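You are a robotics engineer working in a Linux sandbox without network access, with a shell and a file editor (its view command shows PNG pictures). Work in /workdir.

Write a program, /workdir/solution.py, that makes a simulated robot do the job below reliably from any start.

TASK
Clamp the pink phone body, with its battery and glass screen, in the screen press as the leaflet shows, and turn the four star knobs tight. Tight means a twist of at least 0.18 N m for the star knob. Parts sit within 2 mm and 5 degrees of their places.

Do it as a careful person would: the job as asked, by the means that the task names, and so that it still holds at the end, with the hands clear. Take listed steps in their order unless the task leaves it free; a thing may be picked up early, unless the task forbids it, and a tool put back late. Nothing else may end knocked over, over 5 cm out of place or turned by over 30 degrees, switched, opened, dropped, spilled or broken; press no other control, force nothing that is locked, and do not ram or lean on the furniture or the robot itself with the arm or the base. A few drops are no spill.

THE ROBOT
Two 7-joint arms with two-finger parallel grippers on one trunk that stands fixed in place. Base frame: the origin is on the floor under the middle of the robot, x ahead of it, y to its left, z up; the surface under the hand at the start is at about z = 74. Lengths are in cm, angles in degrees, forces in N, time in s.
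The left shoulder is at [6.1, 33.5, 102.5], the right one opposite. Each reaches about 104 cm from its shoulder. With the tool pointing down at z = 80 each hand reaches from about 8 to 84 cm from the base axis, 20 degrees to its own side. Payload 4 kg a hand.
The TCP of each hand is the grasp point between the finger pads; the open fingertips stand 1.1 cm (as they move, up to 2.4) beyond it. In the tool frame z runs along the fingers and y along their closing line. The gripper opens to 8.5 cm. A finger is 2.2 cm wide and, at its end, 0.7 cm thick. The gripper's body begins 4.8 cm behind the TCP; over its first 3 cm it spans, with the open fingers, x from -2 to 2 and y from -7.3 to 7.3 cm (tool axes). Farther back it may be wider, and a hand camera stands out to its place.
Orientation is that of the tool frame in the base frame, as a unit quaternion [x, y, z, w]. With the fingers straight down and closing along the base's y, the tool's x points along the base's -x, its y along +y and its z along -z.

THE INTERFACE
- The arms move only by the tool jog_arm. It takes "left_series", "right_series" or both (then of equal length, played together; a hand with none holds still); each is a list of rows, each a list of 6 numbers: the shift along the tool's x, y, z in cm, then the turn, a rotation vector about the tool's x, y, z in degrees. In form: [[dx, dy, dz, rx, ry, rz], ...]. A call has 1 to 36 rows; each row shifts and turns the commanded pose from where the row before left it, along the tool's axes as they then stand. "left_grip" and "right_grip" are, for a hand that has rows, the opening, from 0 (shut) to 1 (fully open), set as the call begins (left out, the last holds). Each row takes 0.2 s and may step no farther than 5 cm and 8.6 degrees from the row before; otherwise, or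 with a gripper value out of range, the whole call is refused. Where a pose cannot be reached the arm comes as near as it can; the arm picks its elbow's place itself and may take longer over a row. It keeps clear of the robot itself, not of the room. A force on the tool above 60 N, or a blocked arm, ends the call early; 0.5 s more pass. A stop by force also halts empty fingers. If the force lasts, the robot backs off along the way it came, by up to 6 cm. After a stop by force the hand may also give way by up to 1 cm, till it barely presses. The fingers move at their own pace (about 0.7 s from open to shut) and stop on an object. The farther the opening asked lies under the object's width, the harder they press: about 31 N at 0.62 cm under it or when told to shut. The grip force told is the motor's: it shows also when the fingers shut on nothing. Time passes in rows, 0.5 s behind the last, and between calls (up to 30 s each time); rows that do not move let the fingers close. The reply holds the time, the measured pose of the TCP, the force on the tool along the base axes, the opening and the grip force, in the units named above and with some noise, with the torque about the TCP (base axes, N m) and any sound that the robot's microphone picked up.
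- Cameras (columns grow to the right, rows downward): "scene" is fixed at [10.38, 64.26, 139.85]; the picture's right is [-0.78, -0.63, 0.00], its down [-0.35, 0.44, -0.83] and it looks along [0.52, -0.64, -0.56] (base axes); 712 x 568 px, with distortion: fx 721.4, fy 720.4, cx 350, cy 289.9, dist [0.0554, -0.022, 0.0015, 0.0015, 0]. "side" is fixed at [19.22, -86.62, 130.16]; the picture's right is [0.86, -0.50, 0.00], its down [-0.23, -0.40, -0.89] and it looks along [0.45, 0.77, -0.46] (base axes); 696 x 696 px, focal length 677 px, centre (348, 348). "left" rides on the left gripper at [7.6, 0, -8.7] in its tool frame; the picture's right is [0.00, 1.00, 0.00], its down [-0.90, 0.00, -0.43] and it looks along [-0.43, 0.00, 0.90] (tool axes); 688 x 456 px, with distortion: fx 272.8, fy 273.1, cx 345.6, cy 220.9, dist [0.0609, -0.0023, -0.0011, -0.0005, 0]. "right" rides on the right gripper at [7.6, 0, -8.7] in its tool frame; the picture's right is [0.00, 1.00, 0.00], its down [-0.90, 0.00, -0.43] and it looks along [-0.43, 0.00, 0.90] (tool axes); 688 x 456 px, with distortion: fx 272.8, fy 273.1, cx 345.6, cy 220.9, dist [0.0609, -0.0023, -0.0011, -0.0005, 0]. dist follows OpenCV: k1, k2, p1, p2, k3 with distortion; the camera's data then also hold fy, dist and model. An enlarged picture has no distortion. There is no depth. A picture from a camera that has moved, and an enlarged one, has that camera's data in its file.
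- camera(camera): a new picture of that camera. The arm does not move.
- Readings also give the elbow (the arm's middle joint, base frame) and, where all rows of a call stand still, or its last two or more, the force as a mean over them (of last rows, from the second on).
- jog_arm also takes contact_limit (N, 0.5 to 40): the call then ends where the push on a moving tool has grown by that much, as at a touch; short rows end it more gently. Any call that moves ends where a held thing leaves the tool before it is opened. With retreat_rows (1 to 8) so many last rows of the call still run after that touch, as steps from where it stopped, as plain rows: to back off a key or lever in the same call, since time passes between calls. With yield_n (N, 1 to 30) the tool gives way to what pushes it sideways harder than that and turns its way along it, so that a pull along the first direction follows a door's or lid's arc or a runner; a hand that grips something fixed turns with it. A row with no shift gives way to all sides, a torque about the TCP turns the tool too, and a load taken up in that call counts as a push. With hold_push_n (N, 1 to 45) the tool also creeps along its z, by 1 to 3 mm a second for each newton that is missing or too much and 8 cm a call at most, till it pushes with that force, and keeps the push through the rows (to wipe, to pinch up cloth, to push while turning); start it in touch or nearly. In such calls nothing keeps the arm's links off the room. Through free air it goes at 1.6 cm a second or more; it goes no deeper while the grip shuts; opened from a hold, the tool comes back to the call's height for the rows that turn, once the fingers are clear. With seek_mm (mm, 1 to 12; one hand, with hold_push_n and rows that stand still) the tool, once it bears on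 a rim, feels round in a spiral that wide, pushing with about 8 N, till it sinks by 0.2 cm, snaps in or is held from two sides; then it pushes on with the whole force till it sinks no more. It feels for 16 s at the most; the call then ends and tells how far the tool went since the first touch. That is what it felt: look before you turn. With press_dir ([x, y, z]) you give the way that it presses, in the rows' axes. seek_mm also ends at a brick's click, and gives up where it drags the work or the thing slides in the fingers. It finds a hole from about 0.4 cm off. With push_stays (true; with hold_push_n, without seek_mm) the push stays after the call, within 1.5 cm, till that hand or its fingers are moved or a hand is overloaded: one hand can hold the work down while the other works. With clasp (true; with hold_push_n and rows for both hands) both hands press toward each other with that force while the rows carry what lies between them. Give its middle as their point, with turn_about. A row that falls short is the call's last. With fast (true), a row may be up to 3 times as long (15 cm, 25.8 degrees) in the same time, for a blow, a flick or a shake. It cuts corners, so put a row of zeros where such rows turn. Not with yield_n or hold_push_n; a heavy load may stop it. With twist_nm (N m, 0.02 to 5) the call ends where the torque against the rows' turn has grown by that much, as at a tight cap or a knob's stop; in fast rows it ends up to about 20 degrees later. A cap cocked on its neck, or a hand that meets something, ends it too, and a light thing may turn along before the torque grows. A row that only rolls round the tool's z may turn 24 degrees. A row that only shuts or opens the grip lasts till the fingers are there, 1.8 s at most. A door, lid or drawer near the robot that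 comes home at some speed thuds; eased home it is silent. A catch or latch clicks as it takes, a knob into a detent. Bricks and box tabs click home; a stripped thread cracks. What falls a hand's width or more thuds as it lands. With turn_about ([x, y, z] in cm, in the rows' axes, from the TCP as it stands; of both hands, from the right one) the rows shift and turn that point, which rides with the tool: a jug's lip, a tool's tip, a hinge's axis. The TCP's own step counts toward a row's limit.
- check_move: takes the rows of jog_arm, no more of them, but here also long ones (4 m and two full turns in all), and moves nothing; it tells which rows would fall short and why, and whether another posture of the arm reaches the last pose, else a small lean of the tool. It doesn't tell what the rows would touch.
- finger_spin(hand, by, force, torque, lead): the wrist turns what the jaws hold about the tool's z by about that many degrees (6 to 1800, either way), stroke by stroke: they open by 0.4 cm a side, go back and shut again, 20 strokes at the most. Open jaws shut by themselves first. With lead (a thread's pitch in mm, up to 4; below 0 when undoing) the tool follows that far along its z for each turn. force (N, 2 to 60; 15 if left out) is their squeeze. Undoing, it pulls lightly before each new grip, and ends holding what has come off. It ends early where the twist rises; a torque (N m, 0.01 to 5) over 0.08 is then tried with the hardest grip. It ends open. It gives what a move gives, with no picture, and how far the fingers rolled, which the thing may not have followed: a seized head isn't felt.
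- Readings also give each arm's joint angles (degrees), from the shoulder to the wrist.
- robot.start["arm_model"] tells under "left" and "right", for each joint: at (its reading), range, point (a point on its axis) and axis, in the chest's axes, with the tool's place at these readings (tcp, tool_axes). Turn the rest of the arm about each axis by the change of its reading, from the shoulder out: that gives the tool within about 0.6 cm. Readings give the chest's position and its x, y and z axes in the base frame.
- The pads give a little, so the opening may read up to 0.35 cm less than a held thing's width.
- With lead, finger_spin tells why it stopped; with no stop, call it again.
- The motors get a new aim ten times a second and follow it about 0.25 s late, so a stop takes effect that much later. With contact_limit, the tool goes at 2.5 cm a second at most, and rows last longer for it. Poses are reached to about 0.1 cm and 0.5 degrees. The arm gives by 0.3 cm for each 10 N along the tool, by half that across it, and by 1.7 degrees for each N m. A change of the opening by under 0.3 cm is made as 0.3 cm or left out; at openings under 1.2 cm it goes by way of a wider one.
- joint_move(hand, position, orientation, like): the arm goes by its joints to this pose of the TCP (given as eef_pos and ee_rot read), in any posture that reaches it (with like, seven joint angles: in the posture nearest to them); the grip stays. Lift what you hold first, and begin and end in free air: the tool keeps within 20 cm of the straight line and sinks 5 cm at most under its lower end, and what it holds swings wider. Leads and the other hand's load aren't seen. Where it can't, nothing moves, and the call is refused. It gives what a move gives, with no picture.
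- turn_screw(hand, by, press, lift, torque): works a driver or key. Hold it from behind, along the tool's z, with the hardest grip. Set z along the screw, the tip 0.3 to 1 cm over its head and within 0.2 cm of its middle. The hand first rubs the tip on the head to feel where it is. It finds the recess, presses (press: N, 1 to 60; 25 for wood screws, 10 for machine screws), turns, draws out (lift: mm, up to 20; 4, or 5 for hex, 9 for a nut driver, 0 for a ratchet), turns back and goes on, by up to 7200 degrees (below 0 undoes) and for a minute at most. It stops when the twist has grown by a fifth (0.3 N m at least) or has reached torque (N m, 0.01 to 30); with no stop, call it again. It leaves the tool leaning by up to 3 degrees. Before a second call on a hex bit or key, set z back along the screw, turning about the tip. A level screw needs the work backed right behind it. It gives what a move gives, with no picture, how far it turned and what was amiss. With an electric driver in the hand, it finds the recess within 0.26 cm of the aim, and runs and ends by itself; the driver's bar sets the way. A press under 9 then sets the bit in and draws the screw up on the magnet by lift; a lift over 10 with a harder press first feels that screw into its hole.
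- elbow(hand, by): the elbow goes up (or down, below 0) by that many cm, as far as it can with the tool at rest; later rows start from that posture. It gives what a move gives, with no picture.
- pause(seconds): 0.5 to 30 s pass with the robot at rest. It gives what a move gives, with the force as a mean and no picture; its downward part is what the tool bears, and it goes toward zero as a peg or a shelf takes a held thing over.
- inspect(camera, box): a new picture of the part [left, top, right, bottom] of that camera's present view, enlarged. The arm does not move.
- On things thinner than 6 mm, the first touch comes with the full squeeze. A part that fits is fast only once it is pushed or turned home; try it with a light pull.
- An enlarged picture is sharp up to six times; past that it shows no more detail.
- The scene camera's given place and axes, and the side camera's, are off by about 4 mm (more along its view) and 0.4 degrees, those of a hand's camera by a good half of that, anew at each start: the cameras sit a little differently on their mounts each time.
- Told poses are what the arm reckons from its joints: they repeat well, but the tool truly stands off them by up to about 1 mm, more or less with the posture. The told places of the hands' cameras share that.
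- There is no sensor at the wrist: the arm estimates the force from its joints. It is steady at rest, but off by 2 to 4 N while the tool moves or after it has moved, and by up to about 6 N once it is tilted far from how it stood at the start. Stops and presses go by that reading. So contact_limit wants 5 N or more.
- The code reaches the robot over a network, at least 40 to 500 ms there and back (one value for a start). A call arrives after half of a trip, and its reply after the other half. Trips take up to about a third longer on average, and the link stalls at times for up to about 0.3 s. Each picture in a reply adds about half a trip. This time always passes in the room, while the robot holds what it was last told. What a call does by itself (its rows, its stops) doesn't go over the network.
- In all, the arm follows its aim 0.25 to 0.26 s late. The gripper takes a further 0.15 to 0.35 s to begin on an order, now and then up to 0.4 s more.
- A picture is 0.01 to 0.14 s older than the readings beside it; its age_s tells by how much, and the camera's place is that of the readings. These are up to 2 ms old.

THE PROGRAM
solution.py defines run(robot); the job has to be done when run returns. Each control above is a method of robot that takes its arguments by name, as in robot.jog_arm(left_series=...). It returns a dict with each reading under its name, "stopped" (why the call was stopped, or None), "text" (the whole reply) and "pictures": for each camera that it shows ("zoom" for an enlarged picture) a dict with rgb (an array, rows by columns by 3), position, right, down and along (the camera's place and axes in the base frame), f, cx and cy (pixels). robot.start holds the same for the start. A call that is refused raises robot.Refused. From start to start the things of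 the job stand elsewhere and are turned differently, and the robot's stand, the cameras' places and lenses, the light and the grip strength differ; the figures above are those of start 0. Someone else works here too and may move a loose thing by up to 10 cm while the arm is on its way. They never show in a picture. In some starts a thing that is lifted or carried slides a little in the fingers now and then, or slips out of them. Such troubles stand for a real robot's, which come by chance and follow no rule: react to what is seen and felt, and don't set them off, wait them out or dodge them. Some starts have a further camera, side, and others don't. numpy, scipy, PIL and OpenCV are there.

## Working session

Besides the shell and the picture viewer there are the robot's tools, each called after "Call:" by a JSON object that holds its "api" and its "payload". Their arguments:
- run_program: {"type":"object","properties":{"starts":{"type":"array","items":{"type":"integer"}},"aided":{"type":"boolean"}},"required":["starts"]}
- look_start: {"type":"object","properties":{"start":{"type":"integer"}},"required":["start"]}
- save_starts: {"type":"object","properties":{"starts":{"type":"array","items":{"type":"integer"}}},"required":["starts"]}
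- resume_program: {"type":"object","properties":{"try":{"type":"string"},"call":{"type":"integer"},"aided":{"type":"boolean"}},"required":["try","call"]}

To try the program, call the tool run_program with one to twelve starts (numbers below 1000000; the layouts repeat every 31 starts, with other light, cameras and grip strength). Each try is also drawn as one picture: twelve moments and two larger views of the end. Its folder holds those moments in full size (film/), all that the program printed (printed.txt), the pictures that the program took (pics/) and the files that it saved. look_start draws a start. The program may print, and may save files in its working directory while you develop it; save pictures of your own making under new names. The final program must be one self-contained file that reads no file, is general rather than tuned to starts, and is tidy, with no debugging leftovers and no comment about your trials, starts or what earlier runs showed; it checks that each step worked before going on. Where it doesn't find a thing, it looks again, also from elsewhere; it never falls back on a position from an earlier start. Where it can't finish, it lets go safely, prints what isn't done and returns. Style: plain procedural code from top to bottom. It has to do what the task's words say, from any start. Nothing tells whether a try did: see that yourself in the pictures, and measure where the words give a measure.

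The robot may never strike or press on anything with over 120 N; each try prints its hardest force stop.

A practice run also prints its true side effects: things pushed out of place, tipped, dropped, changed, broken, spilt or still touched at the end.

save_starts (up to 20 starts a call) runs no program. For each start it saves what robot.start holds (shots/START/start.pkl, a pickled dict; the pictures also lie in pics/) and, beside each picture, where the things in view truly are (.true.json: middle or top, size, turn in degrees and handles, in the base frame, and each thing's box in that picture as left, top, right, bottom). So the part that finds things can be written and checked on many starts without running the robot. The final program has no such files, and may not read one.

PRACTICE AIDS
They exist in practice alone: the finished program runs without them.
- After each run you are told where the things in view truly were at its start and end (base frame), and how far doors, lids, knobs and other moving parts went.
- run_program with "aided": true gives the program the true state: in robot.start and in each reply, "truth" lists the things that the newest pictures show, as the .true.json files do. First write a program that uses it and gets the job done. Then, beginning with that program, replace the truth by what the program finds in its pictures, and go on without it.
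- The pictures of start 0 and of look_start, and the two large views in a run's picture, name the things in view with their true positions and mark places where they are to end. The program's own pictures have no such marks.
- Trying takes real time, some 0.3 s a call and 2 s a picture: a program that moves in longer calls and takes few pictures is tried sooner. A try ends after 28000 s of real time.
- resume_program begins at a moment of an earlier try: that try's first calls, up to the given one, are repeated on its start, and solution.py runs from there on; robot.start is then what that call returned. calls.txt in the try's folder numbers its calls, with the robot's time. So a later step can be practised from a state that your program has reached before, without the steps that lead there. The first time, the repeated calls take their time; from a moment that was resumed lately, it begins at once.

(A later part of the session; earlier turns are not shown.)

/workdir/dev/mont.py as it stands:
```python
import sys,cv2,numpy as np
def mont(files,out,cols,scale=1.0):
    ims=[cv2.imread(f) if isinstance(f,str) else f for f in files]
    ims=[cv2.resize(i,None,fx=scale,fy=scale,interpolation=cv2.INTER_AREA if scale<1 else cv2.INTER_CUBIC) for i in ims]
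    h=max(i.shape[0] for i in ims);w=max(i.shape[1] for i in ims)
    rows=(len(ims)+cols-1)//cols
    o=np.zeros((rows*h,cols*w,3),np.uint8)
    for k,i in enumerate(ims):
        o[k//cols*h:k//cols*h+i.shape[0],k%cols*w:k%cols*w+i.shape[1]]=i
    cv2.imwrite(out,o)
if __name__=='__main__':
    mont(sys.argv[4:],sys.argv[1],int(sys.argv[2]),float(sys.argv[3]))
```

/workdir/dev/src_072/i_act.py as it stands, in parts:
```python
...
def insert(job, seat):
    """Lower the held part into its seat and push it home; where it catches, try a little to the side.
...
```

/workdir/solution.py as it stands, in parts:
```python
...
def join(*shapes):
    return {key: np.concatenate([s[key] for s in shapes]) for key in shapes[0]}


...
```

View /workdir/view/p156.png

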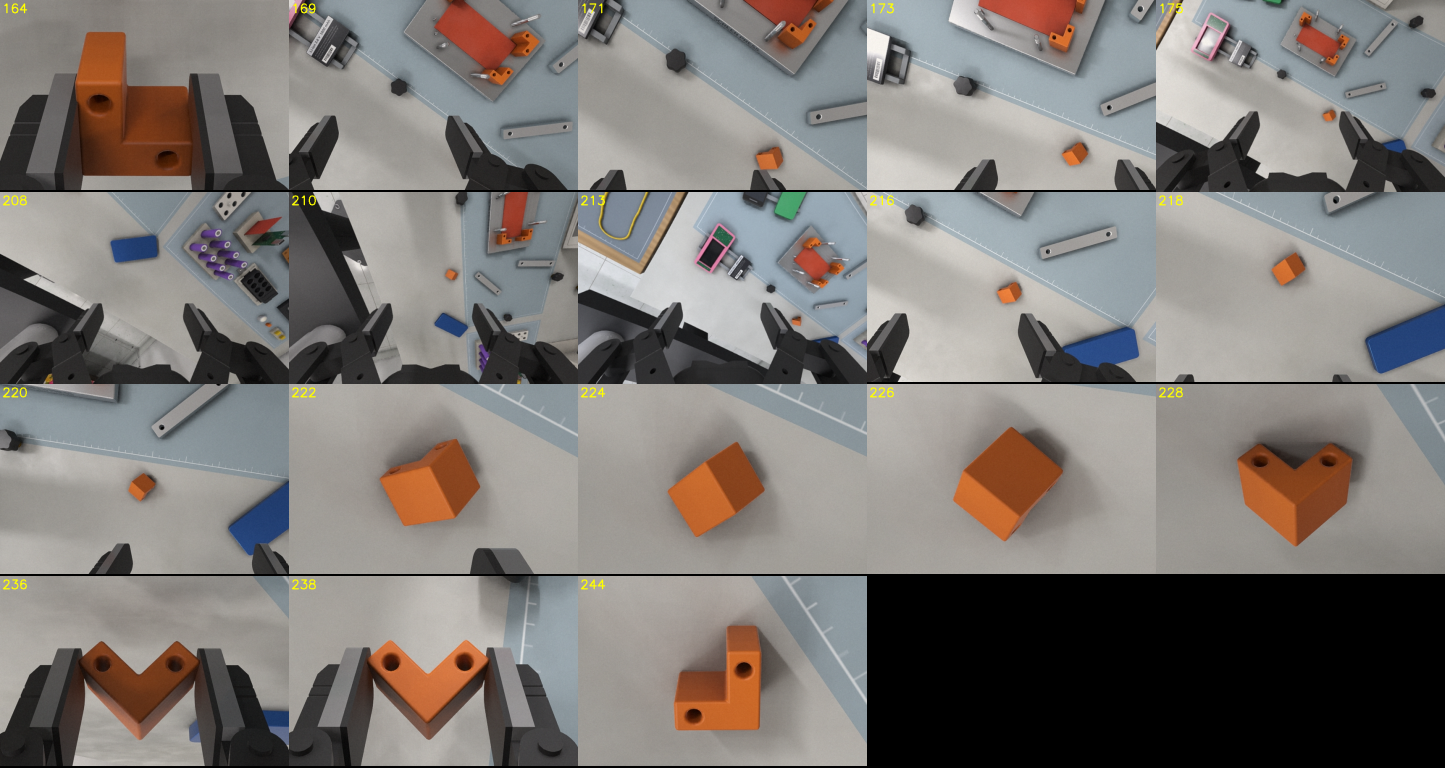

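View /workdir/view/pn.png

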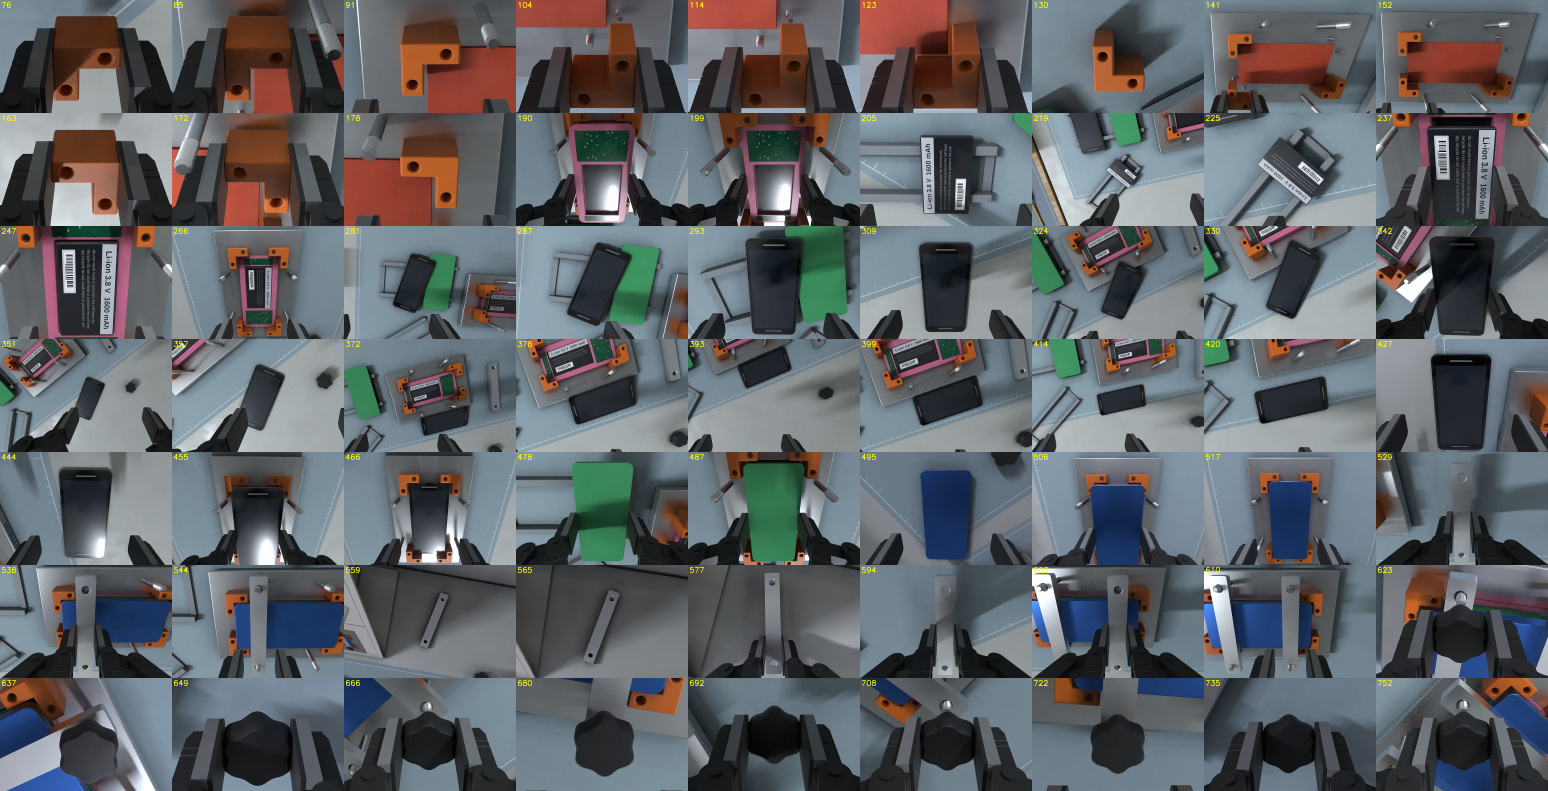

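```bash
cd /workdir && python - <<'EOF'
import glob,re
for d in sorted(glob.glob('runs/072_*')):
    s=''.join(l.split()[3][0] for l in open(d+'/calls.txt'))
    print(d,[(m.start()+1,len(m.group())//2) for m in re.finditer(r'(ij){4,}',s) if m.start()>70])
EOF
sed -n 1,12p solution.py; tail -20 solution.py
```

```text
runs/072_start155 [(101, 6), (235, 7)]
runs/072_start156 [(88, 9), (216, 7)]
runs/072_start157 [(215, 7), (281, 7), (322, 7), (347, 7), (372, 6), (393, 6), (414, 6), (557, 7)]
runs/072_start158 [(220, 7)]
runs/072_start159 []
runs/072_start160 [(113, 9)]
runs/072_start161 []
runs/072_start162 [(102, 6), (221, 6), (379, 6)]
runs/072_start163 [(182, 7)]
runs/072_start58 [(364, 7)]
runs/072_start59 []
runs/072_start61 [(219, 7), (271, 9), (509, 8)]
"""Assemble the phone in the screen press and tighten its four star knobs.

The order is the leaflet's: corner guides, phone body, battery, glass screen,
foam pad, pressure plate, cross bars, star knobs. Each part is found by fitting
its edges to the hand cameras' pictures, measured again in the fingers, lowered
by touch and looked at in its seat. One that has slipped or been moved is looked
for and fetched anew.

Lengths are in cm and angles in degrees. A pose is a 4 x 4 matrix. A part's
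own frame has its origin in the middle of its foot, with z upward.
"""
from functools import lru_cache
        job["load"] = None
    for hand in HANDS:
        park(job, hand)


def run(robot):
    job = begin(robot)
    try:
        find_press(job)
        find_leaflet(job)
        survey(job, KINDS)
        for kind in KINDS:
            while free_seats(job, kind):
                fit_part(job, kind)
        tighten(job)
        print("Done: the phone is clamped and the four star knobs are tight.")
    except (GiveUp, ValueError, robot.Refused) as reason:
        left = [KINDS[kind]["name"] for kind in KINDS if free_seats(job, kind)]
        print("Not finished: %s. Still to do: %s." % (reason, ", ".join(left + ["tightening the star knobs"])))
    clear_hands(job)
```

```bash
cd /workdir && python - <<'EOF'
import glob,re,os,cv2,sys
sys.path.insert(0,'dev')
from mont import mont
ims=[]
for d in sorted(glob.glob('runs/072_*')):
    if d[-3:] in('156','157'): continue
    s=''.join(l.split()[3][0] for l in open(d+'/calls.txt'))
    calls=[i+1 for i,c in enumerate(s) if c in 'ic']
    fs=sorted((f for f in glob.glob(d+'/pics/*.png') if '/000_' not in f),key=lambda f:int(os.path.basename(f).split('_')[0]))
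    for m in re.finditer(r'(ij){4,}',s):
        if m.start()<70: continue
        k=calls.index(m.start()+1)
        for j in (k-2,k-1,k,k+4):
            i=cv2.imread(fs[j]);cv2.putText(i,d[14:]+' '+str(calls[j]),(5,50),0,1.8,(0,255,255),4);ims.append(i)
mont(ims,'view/pn.png',8,.28)
EOF
```

```text
(no output)
```

View /workdir/view/pn.png

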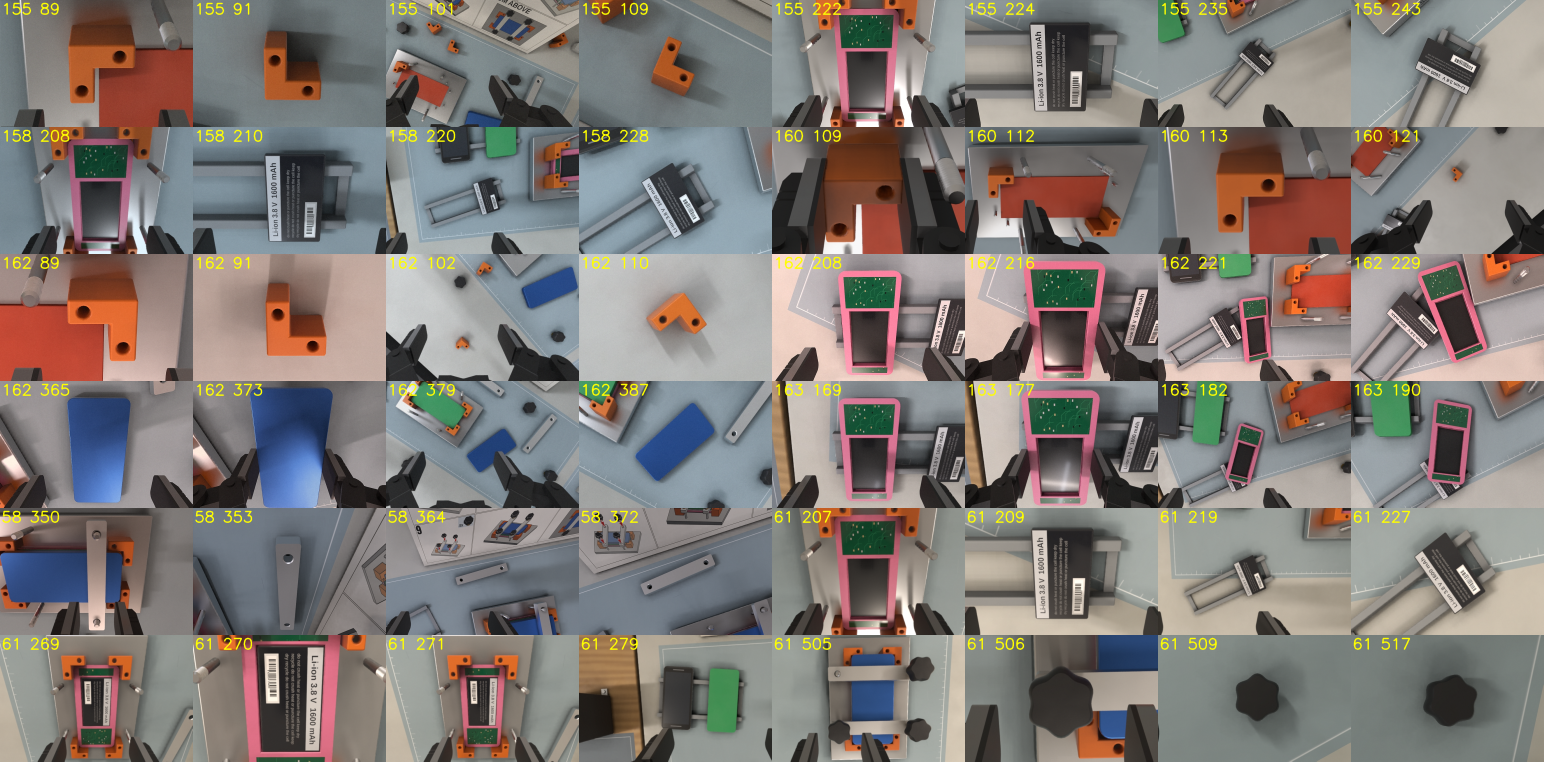

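```bash
cd /workdir && for a in "158 210" "61 209" "157 205" "155 224" "155 91" "162 91" "162 208" "58 353"; do set -- $a; echo $a: $(awk -v n=$2 '$1>=n&&$1<=n+12{if(p)printf "%.1f%s ",$2-p,substr($4,1,1); p=$2}' runs/072_start$1/calls.txt); done
cat > solution.py <<'EOF'
def run(robot):
    s = robot.start
    print({k: s[k] for k in s if k.startswith("left_") and "joint" not in k}, s.get("stopped"))
    raise SystemError("probe only")
EOF
```

```text
158 210: 2.5j 1.0j 0.9j 1.3j 0.8j 6.1j 2.4j 1.4j 2.8j 0.1i 1.8j 0.2i
61 209: 2.6j 1.1j 0.9j 1.2j 0.9j 1.9j 2.4j 1.4j 3.2j 0.1i 1.8j 0.2i
157 205: 2.3j 0.8j 0.7j 1.2j 0.7j 2.3j 2.0j 1.3j 2.6j 0.1i 1.6j 0.1i
155 224: 2.7j 0.9j 0.8j 1.3j 0.8j 2.2j 1.5j 1.4j 1.5j 3.5j 0.1i 1.8j
155 91: 2.9j 0.9j 0.9j 2.6j 0.9j 1.8j 1.7j 1.4j 3.1j 0.1i 1.9j 0.2i
162 91: 3.0j 1.2j 1.2j 2.8j 1.1j 1.9j 2.0j 2.0j 4.6j 4.2j 0.6i 2.4j
162 208: 2.8j 1.5j 1.2j 1.7j 1.2j 2.4j 1.9j 0.4i 3.8j 2.0j 1.9j 3.0j
58 353: 2.6j 1.1j 0.9j 1.7j 1.0j 2.1j 1.5j 1.9j 1.8j 5.6j 0.2i 2.0j
```

Call:
{"api": "resume_program", "payload": {"try": "072_start158", "call": 216}}

```text
start 158: the program crashed; ended at 310 s after 0 calls; force stops 0; side effects: press cell is still touched; picture: runs/073_start158/film.png
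truly, at the start (base frame, cm): corner guide middle [53.0, -3.2, 75.2], turned -74.0 degrees; corner guide middle [78.0, -31.5, 75.2], turned -11.0 degrees; corner guide middle [78.8, -9.2, 75.2], turned -153.0 degrees; corner guide middle [66.7, -14.0, 75.2], turned 49.0 degrees; pink phone body middle [59.0, 28.1, 75.3], turned 13.0 degrees; slim battery middle [61.1, 19.4, 75.2], turned 13.0 degrees; glass screen middle [75.0, 24.8, 75.1], turned 0.0 degrees; foam pad middle [75.0, 15.8, 75.3], turned 0.0 degrees; pressure plate middle [45.3, -32.4, 74.5], turned 166.0 degrees; cross bar middle [53.7, -18.9, 74.5], turned 14.0 degrees; cross bar middle [71.4, -25.1, 74.5], turned -88.0 degrees; star knob middle [70.5, -33.9, 75.0], turned 72.0 degrees; star knob middle [57.4, -31.9, 75.0], turned -146.0 degrees; star knob middle [74.6, -18.5, 75.0], turned 12.0 degrees; star knob middle [87.6, -26.8, 75.0], turned 139.0 degrees; purple cell middle [57.4, -46.5, 77.6], turned -90.0 degrees
truly, at the end (base frame, cm): corner guide middle [68.2, -6.0, 76.6], turned -90.0 degrees; corner guide middle [68.2, 6.0, 76.6], turned 0.0 degrees; corner guide middle [62.9, -6.0, 76.6], turned -180.0 degrees; corner guide middle [62.9, 6.0, 76.6], turned 90.0 degrees; pink phone body middle [65.5, 0.0, 76.0], turned -90.0 degrees; slim battery middle [61.2, 19.1, 75.2], turned 13.0 degrees; glass screen middle [75.0, 24.8, 75.1], turned 0.0 degrees; foam pad middle [75.0, 15.8, 75.3], turned 0.0 degrees; pressure plate middle [45.3, -32.4, 74.5], turned 166.0 degrees; cross bar middle [53.7, -18.9, 74.5], turned 14.0 degrees; cross bar middle [71.4, -25.1, 74.5], turned -88.0 degrees; star knob middle [70.5, -33.9, 75.0], turned 72.0 degrees; star knob middle [57.4,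 -31.9, 75.0], turned -146.0 degrees; star knob middle [74.6, -18.5, 75.0], turned 12.0 degrees; star knob middle [87.6, -26.8, 75.0], turned 139.0 degrees; parts rest middle [60.0, 23.7, 74.5], turned -77.0 degrees
{'left_eef_pos': [61.2, 19.41, 77.73], 'left_ee_rot': [0.993, 0.116, 0.001, 0.003], 'left_contact_force': [0.3, -0.4, 3.7], 'left_mean force': [0.26, -0.3, 3.56], 'left_ft_torque': [0.08, 0.01, -0.09], 'left_gripper_width': 3.16, 'left_finger_force': 0.7, 'left_elbow': [36.9, 21.29, 128.6]} None
Traceback (most recent call last):
  File "solution.py", line 4, in run
    raise SystemError("probe only")
SystemError: probe only
```

```bash
cd /workdir && cp dev/final_072.py solution.py
```

```text
(no output)
```

```bash
cd /workdir && cmp solution.py dev/final_072.py && echo restored; echo plans $(cat runs/0[3-5]*/log.txt | grep -c "PLAN battery"); grep -h "MISSED" runs/0[3-5]*/log.txt | awk '{print $4}' | sort | uniq -c; grep -l "MISSED battery" runs/0[3-5]*/log.txt; for f in $(grep -l "MISSED battery" runs/0[34]*/log.txt | head -8); do echo $f; grep -B5 "MISSED battery" $f | cut -c1-190 | head -7; done
```

```text
restored
plans 119
      6 bar
     10 battery
      4 foam
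      5 glass
     14 guide
      1 knob
      1 plate
runs/033_start54/log.txt
runs/034_start71/log.txt
runs/052_start143/log.txt
runs/052_start29/log.txt
runs/053_start9/log.txt
runs/033_start54/log.txt
[210 322s] PLACED body [-0.02 -0.01  0.03  0.66 -0.16  0.09] 0.78 0.58 0.92
[210 322s] PLAN battery left [  -0.03   -0.     -2.5    -7.85   -0.   -179.83] 5.4 [43.16 28.56 74.94] 0 ['seat']
[212 327s]   sight battery [43.18 28.59 74.95] [ 0.02  0.03  0.01 -0.    0.01 -0.03] 0.81 0.69 46.09 0.67
[218 337s]    <jog_arm> stopped in row 1 (left hand): the held thing left the tool; the commanded pose is now the measured one
[219 338s]   gripped 3.14 0.0 [ 0.06 -0.01 -0.4  -0.35  0.31  0.15]
[220 340s] MISSED battery
runs/034_start71/log.txt
[231 340s]   not there body [60.66  9.78 75.94]
[285 455s]   fallen body [60.7   9.82 75.58] 2 -90 0.58 0.62 0.32 [-0.  -0.  -0.2 -1.4 -1.1 -0.7]
[286 464s] PLAN battery left [  -0.     -0.     -2.41   -0.     -0.   -180.  ] 5.4 [52.96 31.92 74.97] 0 ['seat']
[288 468s]   sight battery [52.58 32.01 74.96] [-0.34  0.2  -0.01 -0.   -0.01 -0.14] 0.79 0.74 46.09 0.75
[294 477s]   gripped 3.16 0.2 [ 0.08 -0.03 -0.26 -0.03  0.23  0.06]
[295 479s] MISSED battery
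[296 480s] AGAIN battery
```

Call:
{"api": "run_program", "payload": {"starts": [164,165,166,167,168,169,170,171,172,173,174,175]}}

```text
start 164: the program ran to its end; ended at 1376 s after 894 calls; force stops 0; side effects: none; picture: runs/074_start164/film.png
truly, at the start (base frame, cm): corner guide middle [48.1, 19.2, 75.2], turned -133.0 degrees; corner guide middle [56.9, -4.0, 75.2], turned 83.0 degrees; corner guide middle [44.4, -5.2, 75.2], turned -137.0 degrees; corner guide middle [72.8, 5.1, 75.2], turned 152.0 degrees; pink phone body middle [49.8, 40.6, 75.3], turned 17.0 degrees; slim battery middle [52.4, 31.9, 75.2], turned 17.0 degrees; glass screen middle [69.9, 37.5, 75.1], turned -21.0 degrees; foam pad middle [66.7, 29.1, 75.3], turned -21.0 degrees; pressure plate middle [54.0, -16.0, 74.5], turned 18.0 degrees; cross bar middle [42.0, 4.8, 74.5], turned 45.0 degrees; cross bar middle [66.8, -8.2, 74.5], turned 86.0 degrees; star knob middle [57.5, -25.7, 75.0], turned 117.0 degrees; star knob middle [66.2, -29.6, 75.0], turned 170.0 degrees; star knob middle [67.7, -21.5, 75.0], turned -105.0 degrees; star knob middle [75.4, -21.1, 75.0], turned -89.0 degrees; parts rest middle [51.1, 36.3, 74.5], turned -73.0 degrees
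truly, at the end (base frame, cm): corner guide middle [58.0, 4.1, 76.6], turned 180.0 degrees; corner guide middle [58.0, 16.0, 76.6], turned 90.0 degrees; corner guide middle [63.3, 4.0, 76.6], turned -91.0 degrees; corner guide middle [63.4, 16.0, 76.6], turned 0.0 degrees; pink phone body middle [60.6, 10.0, 75.9], turned -90.0 degrees; slim battery middle [60.7, 11.1, 76.1], turned -90.0 degrees; glass screen middle [60.6, 10.0, 76.4], turned -90.0 degrees; foam pad middle [60.6, 10.1, 76.9], turned -90.0 degrees; pressure plate middle [60.6, 10.1, 77.7], turned 90.0 degrees; cross bar middle [60.6, 13.6, 78.7], turned 90.0 degrees; cross bar middle [60.6, 6.4, 78.7], turned 89.0 degrees; star knob middle [65.4, 6.4, 80.2], turned -49.0 degrees; star knob middle [65.5, 13.6, 80.2], turned 84.0 degrees; star knob middle [55.9, 13.6, 80.2], turned 155.0 degrees; star knob middle [55.8, 6.4, 80.2], turned 150.0 degrees; purple cell middle [52.4, -44.5, 77.6], turned -90.0 degrees
Done: the phone is clamped and the four star knobs are tight.

start 165: the program ran to its end; ended at 1828 s after 1138 calls; force stops 0; side effects: none; picture: runs/074_start165/film.png
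truly, at the start (base frame, cm): corner guide middle [82.4, 10.4, 75.2], turned -92.0 degrees; corner guide middle [82.7, -7.4, 75.2], turned -152.0 degrees; corner guide middle [83.8, -39.2, 75.2], turned 110.0 degrees; corner guide middle [49.7, -32.3, 75.2], turned -164.0 degrees; pink phone body middle [51.7, 13.8, 75.3], turned 20.0 degrees; slim battery middle [54.8, 5.3, 75.2], turned 20.0 degrees; glass screen middle [72.8, 21.8, 75.1], turned -8.0 degrees; foam pad middle [71.5, 12.9, 75.3], turned -8.0 degrees; pressure plate middle [56.5, -13.4, 74.5], turned 111.0 degrees; cross bar middle [76.4, -19.5, 74.5], turned 89.0 degrees; cross bar middle [63.7, -30.5, 74.5], turned -84.0 degrees; star knob middle [66.8, -35.5, 75.0], turned -116.0 degrees; star knob middle [49.0, -26.3, 75.0], turned -116.0 degrees; star knob middle [75.1, -31.0, 75.0], turned 105.0 degrees; star knob middle [74.6, -38.4, 75.0], turned 99.0 degrees; parts rest middle [53.3, 9.5, 74.5], turned -70.0 degrees
truly, at the end (base frame, cm): corner guide middle [73.2, 0.9, 76.6], turned 0.0 degrees; corner guide middle [73.1, -11.0, 76.6], turned -90.0 degrees; corner guide middle [67.8, 1.0, 76.6], turned 90.0 degrees; corner guide middle [67.8, -11.0, 76.6], turned 180.0 degrees; pink phone body middle [70.4, -5.1, 75.9], turned -90.0 degrees; slim battery middle [70.5, -3.9, 76.1], turned -90.0 degrees; glass screen middle [70.5, -5.1, 76.4], turned -90.0 degrees; foam pad middle [70.5, -5.0, 76.9], turned -90.0 degrees; pressure plate middle [70.4, -5.0, 77.7], turned 90.0 degrees; cross bar middle [70.5, -1.5, 78.7], turned 90.0 degrees; cross bar middle [70.5, -8.7, 78.7], turned -90.0 degrees; star knob middle [75.2, -8.6, 80.2], turned -12.0 degrees; star knob middle [75.3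, -1.4, 80.2], turned -62.0 degrees; star knob middle [65.7, -1.4, 80.2], turned -56.0 degrees; star knob middle [65.6, -8.6, 80.2], turned -61.0 degrees; yellow lead middle [50.8, 44.0, 74.2]
Done: the phone is clamped and the four star knobs are tight.

start 166: the program ran to its end; ended at 1673 s after 1077 calls; force stops 0; side effects: none; picture: runs/074_start166/film.png
truly, at the start (base frame, cm): corner guide middle [49.1, 11.0, 75.2], turned -141.0 degrees; corner guide middle [77.2, -4.6, 75.2], turned -116.0 degrees; corner guide middle [76.3, -15.5, 75.2], turned -71.0 degrees; corner guide middle [53.3, 0.0, 75.2], turned 12.0 degrees; pink phone body middle [55.5, 36.0, 75.3], turned 10.0 degrees; slim battery middle [57.0, 27.1, 75.2], turned 10.0 degrees; glass screen middle [71.5, 30.7, 75.1], turned 21.0 degrees; foam pad middle [74.7, 22.3, 75.3], turned 21.0 degrees; pressure plate middle [40.9, -23.5, 74.5], turned 14.0 degrees; cross bar middle [55.0, 9.5, 74.5], turned 176.0 degrees; cross bar middle [62.6, -19.7, 74.5], turned -52.0 degrees; star knob middle [76.8, 6.0, 75.0], turned -109.0 degrees; star knob middle [40.1, 0.7, 75.0], turned -5.0 degrees; star knob middle [45.4, -7.1, 75.0], turned -59.0 degrees; star knob middle [75.6, -20.3, 75.0], turned 79.0 degrees; parts rest middle [56.3, 31.5, 74.5], turned -80.0 degrees
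truly, at the end (base frame, cm): corner guide middle [62.9, -1.0, 76.6], turned 180.0 degrees; corner guide middle [68.2, -1.0, 76.6], turned -90.0 degrees; corner guide middle [62.9, 10.9, 76.6], turned 89.0 degrees; corner guide middle [68.2, 10.9, 76.6], turned 0.0 degrees; pink phone body middle [65.6, 4.9, 75.9], turned -90.0 degrees; slim battery middle [65.7, 6.1, 76.1], turned -90.0 degrees; glass screen middle [65.6, 4.9, 76.4], turned -90.0 degrees; foam pad middle [65.5, 5.0, 76.9], turned -90.0 degrees; pressure plate middle [65.6, 4.9, 77.7], turned -90.0 degrees; cross bar middle [65.6, 8.6, 78.7], turned -90.0 degrees; cross bar middle [65.6, 1.4, 78.7], turned -90.0 degrees; star knob middle [70.3, 1.4, 80.2], turned 18.0 degrees; star knob middle [70.3, 8.6, 80.2], turned 154.0 degrees; star knob middle [60.7, 1.4, 80.2], turned 130.0 degrees; star knob middle [60.7, 8.6, 80.2], turned -45.0 degrees; purple cell middle [57.4, -45.5, 77.6], turned -90.0 degrees
Done: the phone is clamped and the four star knobs are tight.

start 167: the program ran to its end; ended at 1646 s after 1135 calls; force stops 0; side effects: none; picture: runs/074_start167/film.png
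truly, at the start (base frame, cm): corner guide middle [49.4, -9.0, 75.2], turned -25.0 degrees; corner guide middle [73.9, -21.9, 75.2], turned 71.0 degrees; corner guide middle [47.1, 1.6, 75.2], turned -9.0 degrees; corner guide middle [71.9, 8.8, 75.2], turned -1.0 degrees; pink phone body middle [39.5, 20.4, 75.3], turned 35.0 degrees; slim battery middle [44.6, 13.0, 75.2], turned 35.0 degrees; glass screen middle [71.9, 29.2, 75.1], turned -14.0 degrees; foam pad middle [69.8, 20.4, 75.3], turned -14.0 degrees; pressure plate middle [59.6, -28.8, 74.5], turned -173.0 degrees; cross bar middle [84.4, -29.7, 74.5], turned 31.0 degrees; cross bar middle [64.4, -21.3, 74.5], turned -99.0 degrees; star knob middle [74.8, -1.8, 75.0], turned 29.0 degrees; star knob middle [37.2, -19.5, 75.0], turned 22.0 degrees; star knob middle [47.6, -29.7, 75.0], turned 57.0 degrees; star knob middle [70.9, -9.7, 75.0], turned 53.0 degrees; parts rest middle [42.1, 16.7, 74.5], turned -55.0 degrees
truly, at the end (base frame, cm): corner guide middle [63.2, 6.0, 76.6], turned 0.0 degrees; corner guide middle [57.8, 6.0, 76.6], turned 90.0 degrees; corner guide middle [63.2, -6.0, 76.6], turned -90.0 degrees; corner guide middle [57.8, -6.0, 76.6], turned -180.0 degrees; pink phone body middle [60.6, -0.1, 75.9], turned -90.0 degrees; slim battery middle [60.6, 1.1, 76.1], turned -90.0 degrees; glass screen middle [60.5, 0.0, 76.4], turned -90.0 degrees; foam pad middle [60.4, 0.0, 76.9], turned -90.0 degrees; pressure plate middle [60.5, -0.1, 77.7], turned -90.0 degrees; cross bar middle [60.5, 3.7, 78.7], turned -90.0 degrees; cross bar middle [60.5, -3.6, 78.7], turned -90.0 degrees; star knob middle [65.3, -3.6, 80.2], turned -121.0 degrees; star knob middle [55.7, 3.6, 80.2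], turned -105.0 degrees; star knob middle [55.7, -3.6, 80.2], turned -99.0 degrees; star knob middle [65.3, 3.6, 80.2], turned -103.0 degrees; purple cell middle [52.4, -46.5, 77.6], turned -90.0 degrees
Done: the phone is clamped and the four star knobs are tight.

start 168: the program ran to its end; ended at 1750 s after 929 calls; force stops 0; side effects: none; picture: runs/074_start168/film.png
truly, at the start (base frame, cm): corner guide middle [73.4, 10.1, 75.2], turned 12.0 degrees; corner guide middle [46.6, 3.9, 75.2], turned -134.0 degrees; corner guide middle [56.2, -13.0, 75.2], turned 71.0 degrees; corner guide middle [46.7, -22.8, 75.2], turned -124.0 degrees; pink phone body middle [47.0, 23.6, 75.3], turned 6.0 degrees; slim battery middle [47.9, 14.7, 75.2], turned 6.0 degrees; glass screen middle [71.5, 30.2, 75.1], turned 0.0 degrees; foam pad middle [71.5, 21.2, 75.3], turned 0.0 degrees; pressure plate middle [64.4, -30.2, 74.5], turned 85.0 degrees; cross bar middle [67.9, -13.8, 74.5], turned -83.0 degrees; cross bar middle [75.6, -28.2, 74.5], turned 81.0 degrees; star knob middle [37.2, -16.5, 75.0], turned 159.0 degrees; star knob middle [89.6, -26.2, 75.0], turned -162.0 degrees; star knob middle [58.8, -20.2, 75.0], turned 28.0 degrees; star knob middle [71.2, -4.7, 75.0], turned 26.0 degrees; purple cell middle [52.4, -46.5, 77.6], turned -90.0 degrees
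truly, at the end (base frame, cm): corner guide middle [63.2, 6.0, 76.6], turned 0.0 degrees; corner guide middle [57.8, -6.0, 76.6], turned 180.0 degrees; corner guide middle [57.9, 6.0, 76.6], turned 90.0 degrees; corner guide middle [63.2, -6.0, 76.6], turned -90.0 degrees; pink phone body middle [60.6, 0.0, 75.9], turned -90.0 degrees; slim battery middle [60.6, 1.2, 76.1], turned -90.0 degrees; glass screen middle [60.5, -0.1, 76.4], turned -90.0 degrees; foam pad middle [60.4, 0.1, 76.9], turned -90.0 degrees; pressure plate middle [60.6, 0.1, 77.7], turned 90.0 degrees; cross bar middle [60.5, -3.6, 78.7], turned -90.0 degrees; cross bar middle [60.5, 3.7, 78.7], turned 90.0 degrees; star knob middle [65.3, 3.6, 80.2], turned 28.0 degrees; star knob middle [55.7, 3.6, 80.2], turned 152.0 degrees; star knob middle [55.7, -3.6, 80.2], turned -93.0 degrees; star knob middle [65.3, -3.6, 80.2], turned -100.0 degrees; purple cell middle [52.4, -46.5, 77.6], turned -90.0 degrees
Done: the phone is clamped and the four star knobs are tight.

start 169: the program ran to its end; ended at 1500 s after 1014 calls; force stops 0; side effects: none; picture: runs/074_start169/film.png
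truly, at the start (base frame, cm): corner guide middle [48.1, -27.9, 75.2], turned -50.0 degrees; corner guide middle [73.0, -15.7, 75.2], turned -89.0 degrees; corner guide middle [72.6, 18.7, 75.2], turned -75.0 degrees; corner guide middle [83.2, -20.6, 75.2], turned -167.0 degrees; pink phone body middle [43.7, 34.6, 75.3], turned 34.0 degrees; slim battery middle [48.7, 27.1, 75.2], turned 34.0 degrees; glass screen middle [69.1, 41.8, 75.1], turned 1.0 degrees; foam pad middle [69.3, 32.8, 75.3], turned 1.0 degrees; pressure plate middle [50.3, -17.1, 74.5], turned -87.0 degrees; cross bar middle [71.4, -25.9, 74.5], turned -113.0 degrees; cross bar middle [59.2, -3.4, 74.5], turned -83.0 degrees; star knob middle [63.6, -8.7, 75.0], turned 156.0 degrees; star knob middle [35.0, -3.6, 75.0], turned -16.0 degrees; star knob middle [72.4, -3.9, 75.0], turned -50.0 degrees; star knob middle [72.5, 13.0, 75.0], turned 163.0 degrees; purple cell middle [52.4, -36.5, 77.6], turned -90.0 degrees
truly, at the end (base frame, cm): corner guide middle [57.9, 4.0, 76.6], turned -180.0 degrees; corner guide middle [63.2, 4.0, 76.6], turned -90.0 degrees; corner guide middle [63.3, 16.0, 76.6], turned 0.0 degrees; corner guide middle [58.0, 16.0, 76.6], turned 90.0 degrees; pink phone body middle [60.6, 10.0, 75.9], turned -90.0 degrees; slim battery middle [60.7, 11.1, 76.1], turned -90.0 degrees; glass screen middle [60.6, 10.0, 76.4], turned -90.0 degrees; foam pad middle [60.6, 10.0, 76.9], turned -90.0 degrees; pressure plate middle [60.6, 10.0, 77.7], turned -90.0 degrees; cross bar middle [60.6, 13.6, 78.7], turned -90.0 degrees; cross bar middle [60.6, 6.4, 78.7], turned -90.0 degrees; star knob middle [55.7, 6.4, 80.2], turned 55.0 degrees; star knob middle [65.4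, 13.6, 80.2], turned -125.0 degrees; star knob middle [55.8, 13.6, 80.2], turned 166.0 degrees; star knob middle [65.3, 6.4, 80.2], turned -11.0 degrees; purple cell middle [52.4, -44.5, 77.6], turned -90.0 degrees
Done: the phone is clamped and the four star knobs are tight.

start 170: the program ran to its end; ended at 1459 s after 804 calls; force stops 0; side effects: none; picture: runs/074_start170/film.png
truly, at the start (base frame, cm): corner guide middle [41.3, 11.4, 75.2], turned -45.0 degrees; corner guide middle [52.7, -4.2, 75.2], turned -160.0 degrees; corner guide middle [72.6, -21.6, 75.2], turned 127.0 degrees; corner guide middle [70.4, 9.0, 75.2], turned -177.0 degrees; pink phone body middle [47.5, 37.6, 75.3], turned -9.0 degrees; slim battery middle [46.1, 28.7, 75.2], turned -9.0 degrees; glass screen middle [69.7, 38.6, 75.1], turned -21.0 degrees; foam pad middle [66.5, 30.2, 75.3], turned -21.0 degrees; pressure plate middle [54.3, -26.4, 74.5], turned -165.0 degrees; cross bar middle [64.4, -6.0, 74.5], turned -56.0 degrees; cross bar middle [83.5, -22.9, 74.5], turned 147.0 degrees; star knob middle [45.4, -8.9, 75.0], turned -126.0 degrees; star knob middle [59.1, -14.7, 75.0], turned 120.0 degrees; star knob middle [65.1, -13.8, 75.0], turned 104.0 degrees; star knob middle [73.0, -14.5, 75.0], turned 141.0 degrees; parts rest middle [46.8, 33.2, 74.5], turned -99.0 degrees
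truly, at the end (base frame, cm): corner guide middle [63.2, 16.0, 76.6], turned 0.0 degrees; corner guide middle [57.8, 4.0, 76.6], turned 180.0 degrees; corner guide middle [57.9, 16.0, 76.6], turned 90.0 degrees; corner guide middle [63.2, 4.0, 76.6], turned -90.0 degrees; pink phone body middle [60.5, 9.9, 75.9], turned -90.0 degrees; slim battery middle [60.6, 11.1, 76.1], turned -90.0 degrees; glass screen middle [60.5, 9.9, 76.4], turned -90.0 degrees; foam pad middle [60.5, 10.0, 76.9], turned -90.0 degrees; pressure plate middle [60.5, 10.1, 77.7], turned -90.0 degrees; cross bar middle [60.5, 6.4, 78.7], turned -91.0 degrees; cross bar middle [60.5, 13.6, 78.7], turned 90.0 degrees; star knob middle [65.3, 6.4, 80.2], turned 99.0 degrees; star knob middle [55.7, 13.6, 80.2], turned -14.0 degrees; star knob middle [55.7, 6.4, 80.2], turned -20.0 degrees; star knob middle [65.3, 13.6, 80.2], turned -22.0 degrees; purple cell middle [52.4, -44.5, 77.6], turned -90.0 degrees
Done: the phone is clamped and the four star knobs are tight.

start 171: the program ran to its end; ended at 1535 s after 995 calls; force stops 0; side effects: none; picture: runs/074_start171/film.png
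truly, at the start (base frame, cm): corner guide middle [48.4, 6.1, 75.2], turned 29.0 degrees; corner guide middle [84.1, -35.9, 75.2], turned -172.0 degrees; corner guide middle [56.1, -17.7, 75.2], turned -81.0 degrees; corner guide middle [80.3, 2.3, 75.2], turned 63.0 degrees; pink phone body middle [59.2, 20.6, 75.3], turned -4.0 degrees; slim battery middle [58.5, 11.6, 75.2], turned -4.0 degrees; glass screen middle [75.4, 24.9, 75.1], turned 2.0 degrees; foam pad middle [75.7, 15.9, 75.3], turned 2.0 degrees; pressure plate middle [60.6, -27.7, 74.5], turned -146.0 degrees; cross bar middle [41.6, -9.5, 74.5], turned 89.0 degrees; cross bar middle [45.6, -25.2, 74.5], turned 34.0 degrees; star knob middle [77.4, -24.1, 75.0], turned 2.0 degrees; star knob middle [76.1, -19.0, 75.0], turned 84.0 degrees; star knob middle [79.4, -10.4, 75.0], turned -145.0 degrees; star knob middle [69.5, -42.3, 75.0], turned 57.0 degrees; parts rest middle [58.8, 16.1, 74.5], turned -94.0 degrees
truly, at the end (base frame, cm): corner guide middle [62.8, 1.0, 76.6], turned 90.0 degrees; corner guide middle [62.8, -11.0, 76.6], turned -180.0 degrees; corner guide middle [68.2, -11.0, 76.6], turned -90.0 degrees; corner guide middle [68.1, 1.0, 76.6], turned 0.0 degrees; pink phone body middle [65.5, -5.1, 75.9], turned -90.0 degrees; slim battery middle [65.5, -3.9, 76.1], turned -90.0 degrees; glass screen middle [65.5, -5.1, 76.4], turned -90.0 degrees; foam pad middle [65.5, -5.1, 76.9], turned -90.0 degrees; pressure plate middle [65.5, -5.0, 77.7], turned -90.0 degrees; cross bar middle [65.5, -8.6, 78.7], turned 90.0 degrees; cross bar middle [65.5, -1.5, 78.7], turned 90.0 degrees; star knob middle [60.7, -1.4, 80.2], turned -75.0 degrees; star knob middle [70.3, -8.6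, 80.2], turned -24.0 degrees; star knob middle [70.3, -1.4, 80.2], turned 29.0 degrees; star knob middle [60.7, -8.6, 80.2], turned -20.0 degrees; yellow lead middle [45.8, 44.0, 74.2]
Done: the phone is clamped and the four star knobs are tight.

start 172: the program ran to its end; ended at 1547 s after 914 calls; force stops 0; side effects: none; picture: runs/074_start172/film.png
truly, at the start (base frame, cm): corner guide middle [42.5, -12.2, 75.2], turned -116.0 degrees; corner guide middle [53.6, -4.9, 75.2], turned -179.0 degrees; corner guide middle [54.2, -15.9, 75.2], turned -66.0 degrees; corner guide middle [69.9, -24.0, 75.2], turned 95.0 degrees; pink phone body middle [45.9, 11.4, 75.3], turned 24.0 degrees; slim battery middle [49.6, 3.2, 75.2], turned 24.0 degrees; glass screen middle [68.2, 23.8, 75.1], turned 4.0 degrees; foam pad middle [68.9, 14.8, 75.3], turned 4.0 degrees; pressure plate middle [53.2, -36.2, 74.5], turned 8.0 degrees; cross bar middle [69.0, -17.9, 74.5], turned 85.0 degrees; cross bar middle [57.9, -44.7, 74.5], turned -102.0 degrees; star knob middle [65.1, -26.1, 75.0], turned -17.0 degrees; star knob middle [57.1, -21.5, 75.0], turned -62.0 degrees; star knob middle [83.6, -38.2, 75.0], turned -26.0 degrees; star knob middle [86.7, -32.6, 75.0], turned -80.0 degrees; purple cell middle [57.4, -51.5, 77.6], turned -90.0 degrees
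truly, at the end (base frame, cm): corner guide middle [68.2, 1.0, 76.6], turned 0.0 degrees; corner guide middle [62.8, -11.0, 76.6], turned 180.0 degrees; corner guide middle [68.2, -10.9, 76.6], turned -90.0 degrees; corner guide middle [62.8, 1.0, 76.6], turned 90.0 degrees; pink phone body middle [65.5, -5.0, 75.9], turned -90.0 degrees; slim battery middle [65.5, -3.8, 76.1], turned -90.0 degrees; glass screen middle [65.5, -5.1, 76.4], turned -90.0 degrees; foam pad middle [65.4, -5.1, 76.9], turned -90.0 degrees; pressure plate middle [65.5, -4.9, 77.7], turned 90.0 degrees; cross bar middle [65.5, -1.4, 78.7], turned 90.0 degrees; cross bar middle [65.5, -8.6, 78.7], turned -90.0 degrees; star knob middle [60.7, -8.6, 80.2], turned -145.0 degrees; star knob middle [70.3, -8.6, 80.2], turned 151.0 degrees; star knob middle [60.7, -1.4, 80.2], turned -147.0 degrees; star knob middle [70.3, -1.4, 80.2], turned 87.0 degrees; yellow lead middle [45.8, 44.0, 74.2]
Done: the phone is clamped and the four star knobs are tight.

start 173: the program ran to its end; ended at 1370 s after 911 calls; force stops 0; side effects: none; picture: runs/074_start173/film.png
truly, at the start (base frame, cm): corner guide middle [72.6, -20.7, 75.2], turned -141.0 degrees; corner guide middle [46.1, -1.1, 75.2], turned -136.0 degrees; corner guide middle [81.6, -33.6, 75.2], turned 41.0 degrees; corner guide middle [67.4, -43.2, 75.2], turned -163.0 degrees; pink phone body middle [43.4, 15.9, 75.3], turned 33.0 degrees; slim battery middle [48.4, 8.4, 75.2], turned 33.0 degrees; glass screen middle [68.5, 22.9, 75.1], turned -4.0 degrees; foam pad middle [67.9, 13.9, 75.3], turned -4.0 degrees; pressure plate middle [43.1, -34.6, 74.5], turned 16.0 degrees; cross bar middle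 [67.5, -32.4, 74.5], turned -14.0 degrees; cross bar middle [45.1, -11.9, 74.5], turned 112.0 degrees; star knob middle [75.5, -29.7, 75.0], turned 164.0 degrees; star knob middle [54.9, -36.0, 75.0], turned -136.0 degrees; star knob middle [71.5, -1.4, 75.0], turned -27.0 degrees; star knob middle [64.8, -22.5, 75.0], turned 117.0 degrees; parts rest middle [45.9, 12.1, 74.5], turned -57.0 degrees
truly, at the end (base frame, cm): corner guide middle [63.2, -11.0, 76.6], turned -90.0 degrees; corner guide middle [57.8, -11.0, 76.6], turned 180.0 degrees; corner guide middle [57.8, 0.9, 76.6], turned 90.0 degrees; corner guide middle [63.2, 1.0, 76.6], turned 0.0 degrees; pink phone body middle [60.5, -5.1, 75.9], turned -90.0 degrees; slim battery middle [60.6, -3.9, 76.1], turned -90.0 degrees; glass screen middle [60.5, -5.1, 76.4], turned -91.0 degrees; foam pad middle [60.5, -5.0, 76.9], turned -90.0 degrees; pressure plate middle [60.5, -5.0, 77.7], turned 90.0 degrees; cross bar middle [60.6, -1.4, 78.7], turned -90.0 degrees; cross bar middle [60.6, -8.6, 78.7], turned 90.0 degrees; star knob middle [65.3, -8.6, 80.2], turned -34.0 degrees; star knob middle [65.3, -1.4, 80.2], turned 91.0 degrees; star knob middle [55.7, -1.4, 80.2], turned -158.0 degrees; star knob middle [55.7, -8.6, 80.2], turned -31.0 degrees; purple cell middle [52.4, -51.5, 77.6], turned -90.0 degrees
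Done: the phone is clamped and the four star knobs are tight.

start 174: the program ran to its end; ended at 1849 s after 1033 calls; force stops 0; side effects: none; picture: runs/074_start174/film.png
truly, at the start (base frame, cm): corner guide middle [78.8, -36.7, 75.2], turned 163.0 degrees; corner guide middle [51.7, -45.3, 75.2], turned 118.0 degrees; corner guide middle [59.1, -19.6, 75.2], turned 94.0 degrees; corner guide middle [74.3, -12.2, 75.2], turned 32.0 degrees; pink phone body middle [42.3, 8.0, 75.3], turned 30.0 degrees; slim battery middle [46.8, 0.2, 75.2], turned 30.0 degrees; glass screen middle [63.4, 26.4, 75.1], turned -10.0 degrees; foam pad middle [61.8, 17.5, 75.3], turned -10.0 degrees; pressure plate middle [61.7, -33.7, 74.5], turned -5.0 degrees; cross bar middle [47.4, -31.4, 74.5], turned -155.0 degrees; cross bar middle [44.7, -15.1, 74.5], turned 99.0 degrees; star knob middle [73.2, -26.3, 75.0], turned 164.0 degrees; star knob middle [66.8, -41.5, 75.0], turned -74.0 degrees; star knob middle [61.2, -25.5, 75.0], turned 72.0 degrees; star knob middle [67.6, -18.6, 75.0], turned 104.0 degrees; parts rest middle [44.6, 4.1, 74.5], turned -60.0 degrees
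truly, at the end (base frame, cm): corner guide middle [63.2, -11.0, 76.6], turned -90.0 degrees; corner guide middle [57.8, -11.0, 76.6], turned 180.0 degrees; corner guide middle [57.8, 1.0, 76.6], turned 90.0 degrees; corner guide middle [63.1, 1.0, 76.6], turned 0.0 degrees; pink phone body middle [60.4, -5.0, 75.9], turned -90.0 degrees; slim battery middle [60.5, -3.8, 76.1], turned -90.0 degrees; glass screen middle [60.5, -5.1, 76.4], turned -90.0 degrees; foam pad middle [60.4, -5.1, 76.9], turned -90.0 degrees; pressure plate middle [60.5, -4.9, 77.7], turned 90.0 degrees; cross bar middle [60.5, -1.4, 78.7], turned -90.0 degrees; cross bar middle [60.5, -8.6, 78.7], turned 90.0 degrees; star knob middle [55.7, -8.6, 80.2], turned 41.0 degrees; star knob middle [65.3, -8.6, 80.2], turned 157.0 degrees; star knob middle [55.7, -1.4, 80.2], turned -12.0 degrees; star knob middle [65.3, -1.4, 80.2], turned -18.0 degrees; purple cell middle [52.4, -51.5, 77.6], turned -90.0 degrees
Done: the phone is clamped and the four star knobs are tight.

start 175: the program ran to its end; ended at 1407 s after 951 calls; force stops 0; side effects: none; picture: runs/074_start175/film.png
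truly, at the start (base frame, cm): corner guide middle [49.6, 7.7, 75.2], turned 95.0 degrees; corner guide middle [50.4, -1.7, 75.2], turned 63.0 degrees; corner guide middle [66.1, -25.9, 75.2], turned 23.0 degrees; corner guide middle [71.9, -13.2, 75.2], turned -94.0 degrees; pink phone body middle [48.6, 40.5, 75.3], turned 29.0 degrees; slim battery middle [52.9, 32.6, 75.2], turned 29.0 degrees; glass screen middle [68.6, 39.8, 75.1], turned -9.0 degrees; foam pad middle [67.2, 31.0, 75.3], turned -9.0 degrees; pressure plate middle [41.9, -11.8, 74.5], turned 114.0 degrees; cross bar middle [54.7, -18.7, 74.5], turned -158.0 degrees; cross bar middle [70.6, -7.0, 74.5], turned -112.0 degrees; star knob middle [66.6, -15.1, 75.0], turned -139.0 degrees; star knob middle [83.6, -26.0, 75.0], turned 45.0 degrees; star knob middle [73.1, -26.1, 75.0], turned -36.0 degrees; star knob middle [74.0, 8.2, 75.0], turned -39.0 degrees; purple cell middle [52.4, -36.5, 77.6], turned -90.0 degrees
truly, at the end (base frame, cm): corner guide middle [57.9, 4.0, 76.6], turned 179.0 degrees; corner guide middle [57.9, 16.0, 76.6], turned 89.0 degrees; corner guide middle [63.2, 15.9, 76.6], turned 0.0 degrees; corner guide middle [63.2, 4.0, 76.6], turned -90.0 degrees; pink phone body middle [60.6, 10.0, 75.9], turned -90.0 degrees; slim battery middle [60.7, 11.1, 76.1], turned -90.0 degrees; glass screen middle [60.6, 9.9, 76.4], turned -90.0 degrees; foam pad middle [60.6, 10.0, 76.9], turned -90.0 degrees; pressure plate middle [60.6, 9.9, 77.7], turned 90.0 degrees; cross bar middle [60.5, 13.6, 78.7], turned -90.0 degrees; cross bar middle [60.6, 6.5, 78.7], turned -90.0 degrees; star knob middle [55.7, 6.4, 80.2], turned 98.0 degrees; star knob middle [65.4, 13.6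, 80.2], turned -73.0 degrees; star knob middle [65.3, 6.4, 80.2], turned -143.0 degrees; star knob middle [55.8, 13.6, 80.2], turned 152.0 degrees; purple cell middle [52.4, -44.5, 77.6], turned -90.0 degrees
Done: the phone is clamped and the four star knobs are tight.
```

```bash
cd /workdir; cmp solution.py dev/final_072.py && cmp solution.py runs/074_start175/solution.py && echo same; python - <<'EOF'
import glob,re,cv2,numpy as np
ims=[]
for d in sorted(glob.glob('runs/074_*')):
    s=''.join(l.split()[3][0] for l in open(d+'/calls.txt'))
    print(d,[(m.start()+1,len(m.group())//2) for m in re.finditer(r'(ij){4,}',s) if m.start()>70])
    im=cv2.imread(d+'/film.png')[400:600,994:1246]
    im=cv2.resize(im,None,fx=1.2,fy=1.2,interpolation=cv2.INTER_CUBIC);cv2.putText(im,d[-3:],(5,230),0,.6,(0,255,255),2);ims.append(im)
cv2.imwrite('view/ends.png',np.vstack([np.hstack(ims[i:i+4]) for i in (0,4,8)]))
EOF
```

```text
same
runs/074_start164 []
runs/074_start165 [(125, 6)]
runs/074_start166 [(136, 6)]
runs/074_start167 [(369, 7)]
runs/074_start168 [(398, 7)]
runs/074_start169 [(325, 8)]
runs/074_start170 []
runs/074_start171 [(303, 7), (453, 7)]
runs/074_start172 []
runs/074_start173 []
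runs/074_start174 [(323, 6), (392, 7), (417, 7)]
runs/074_start175 [(243, 7)]
```

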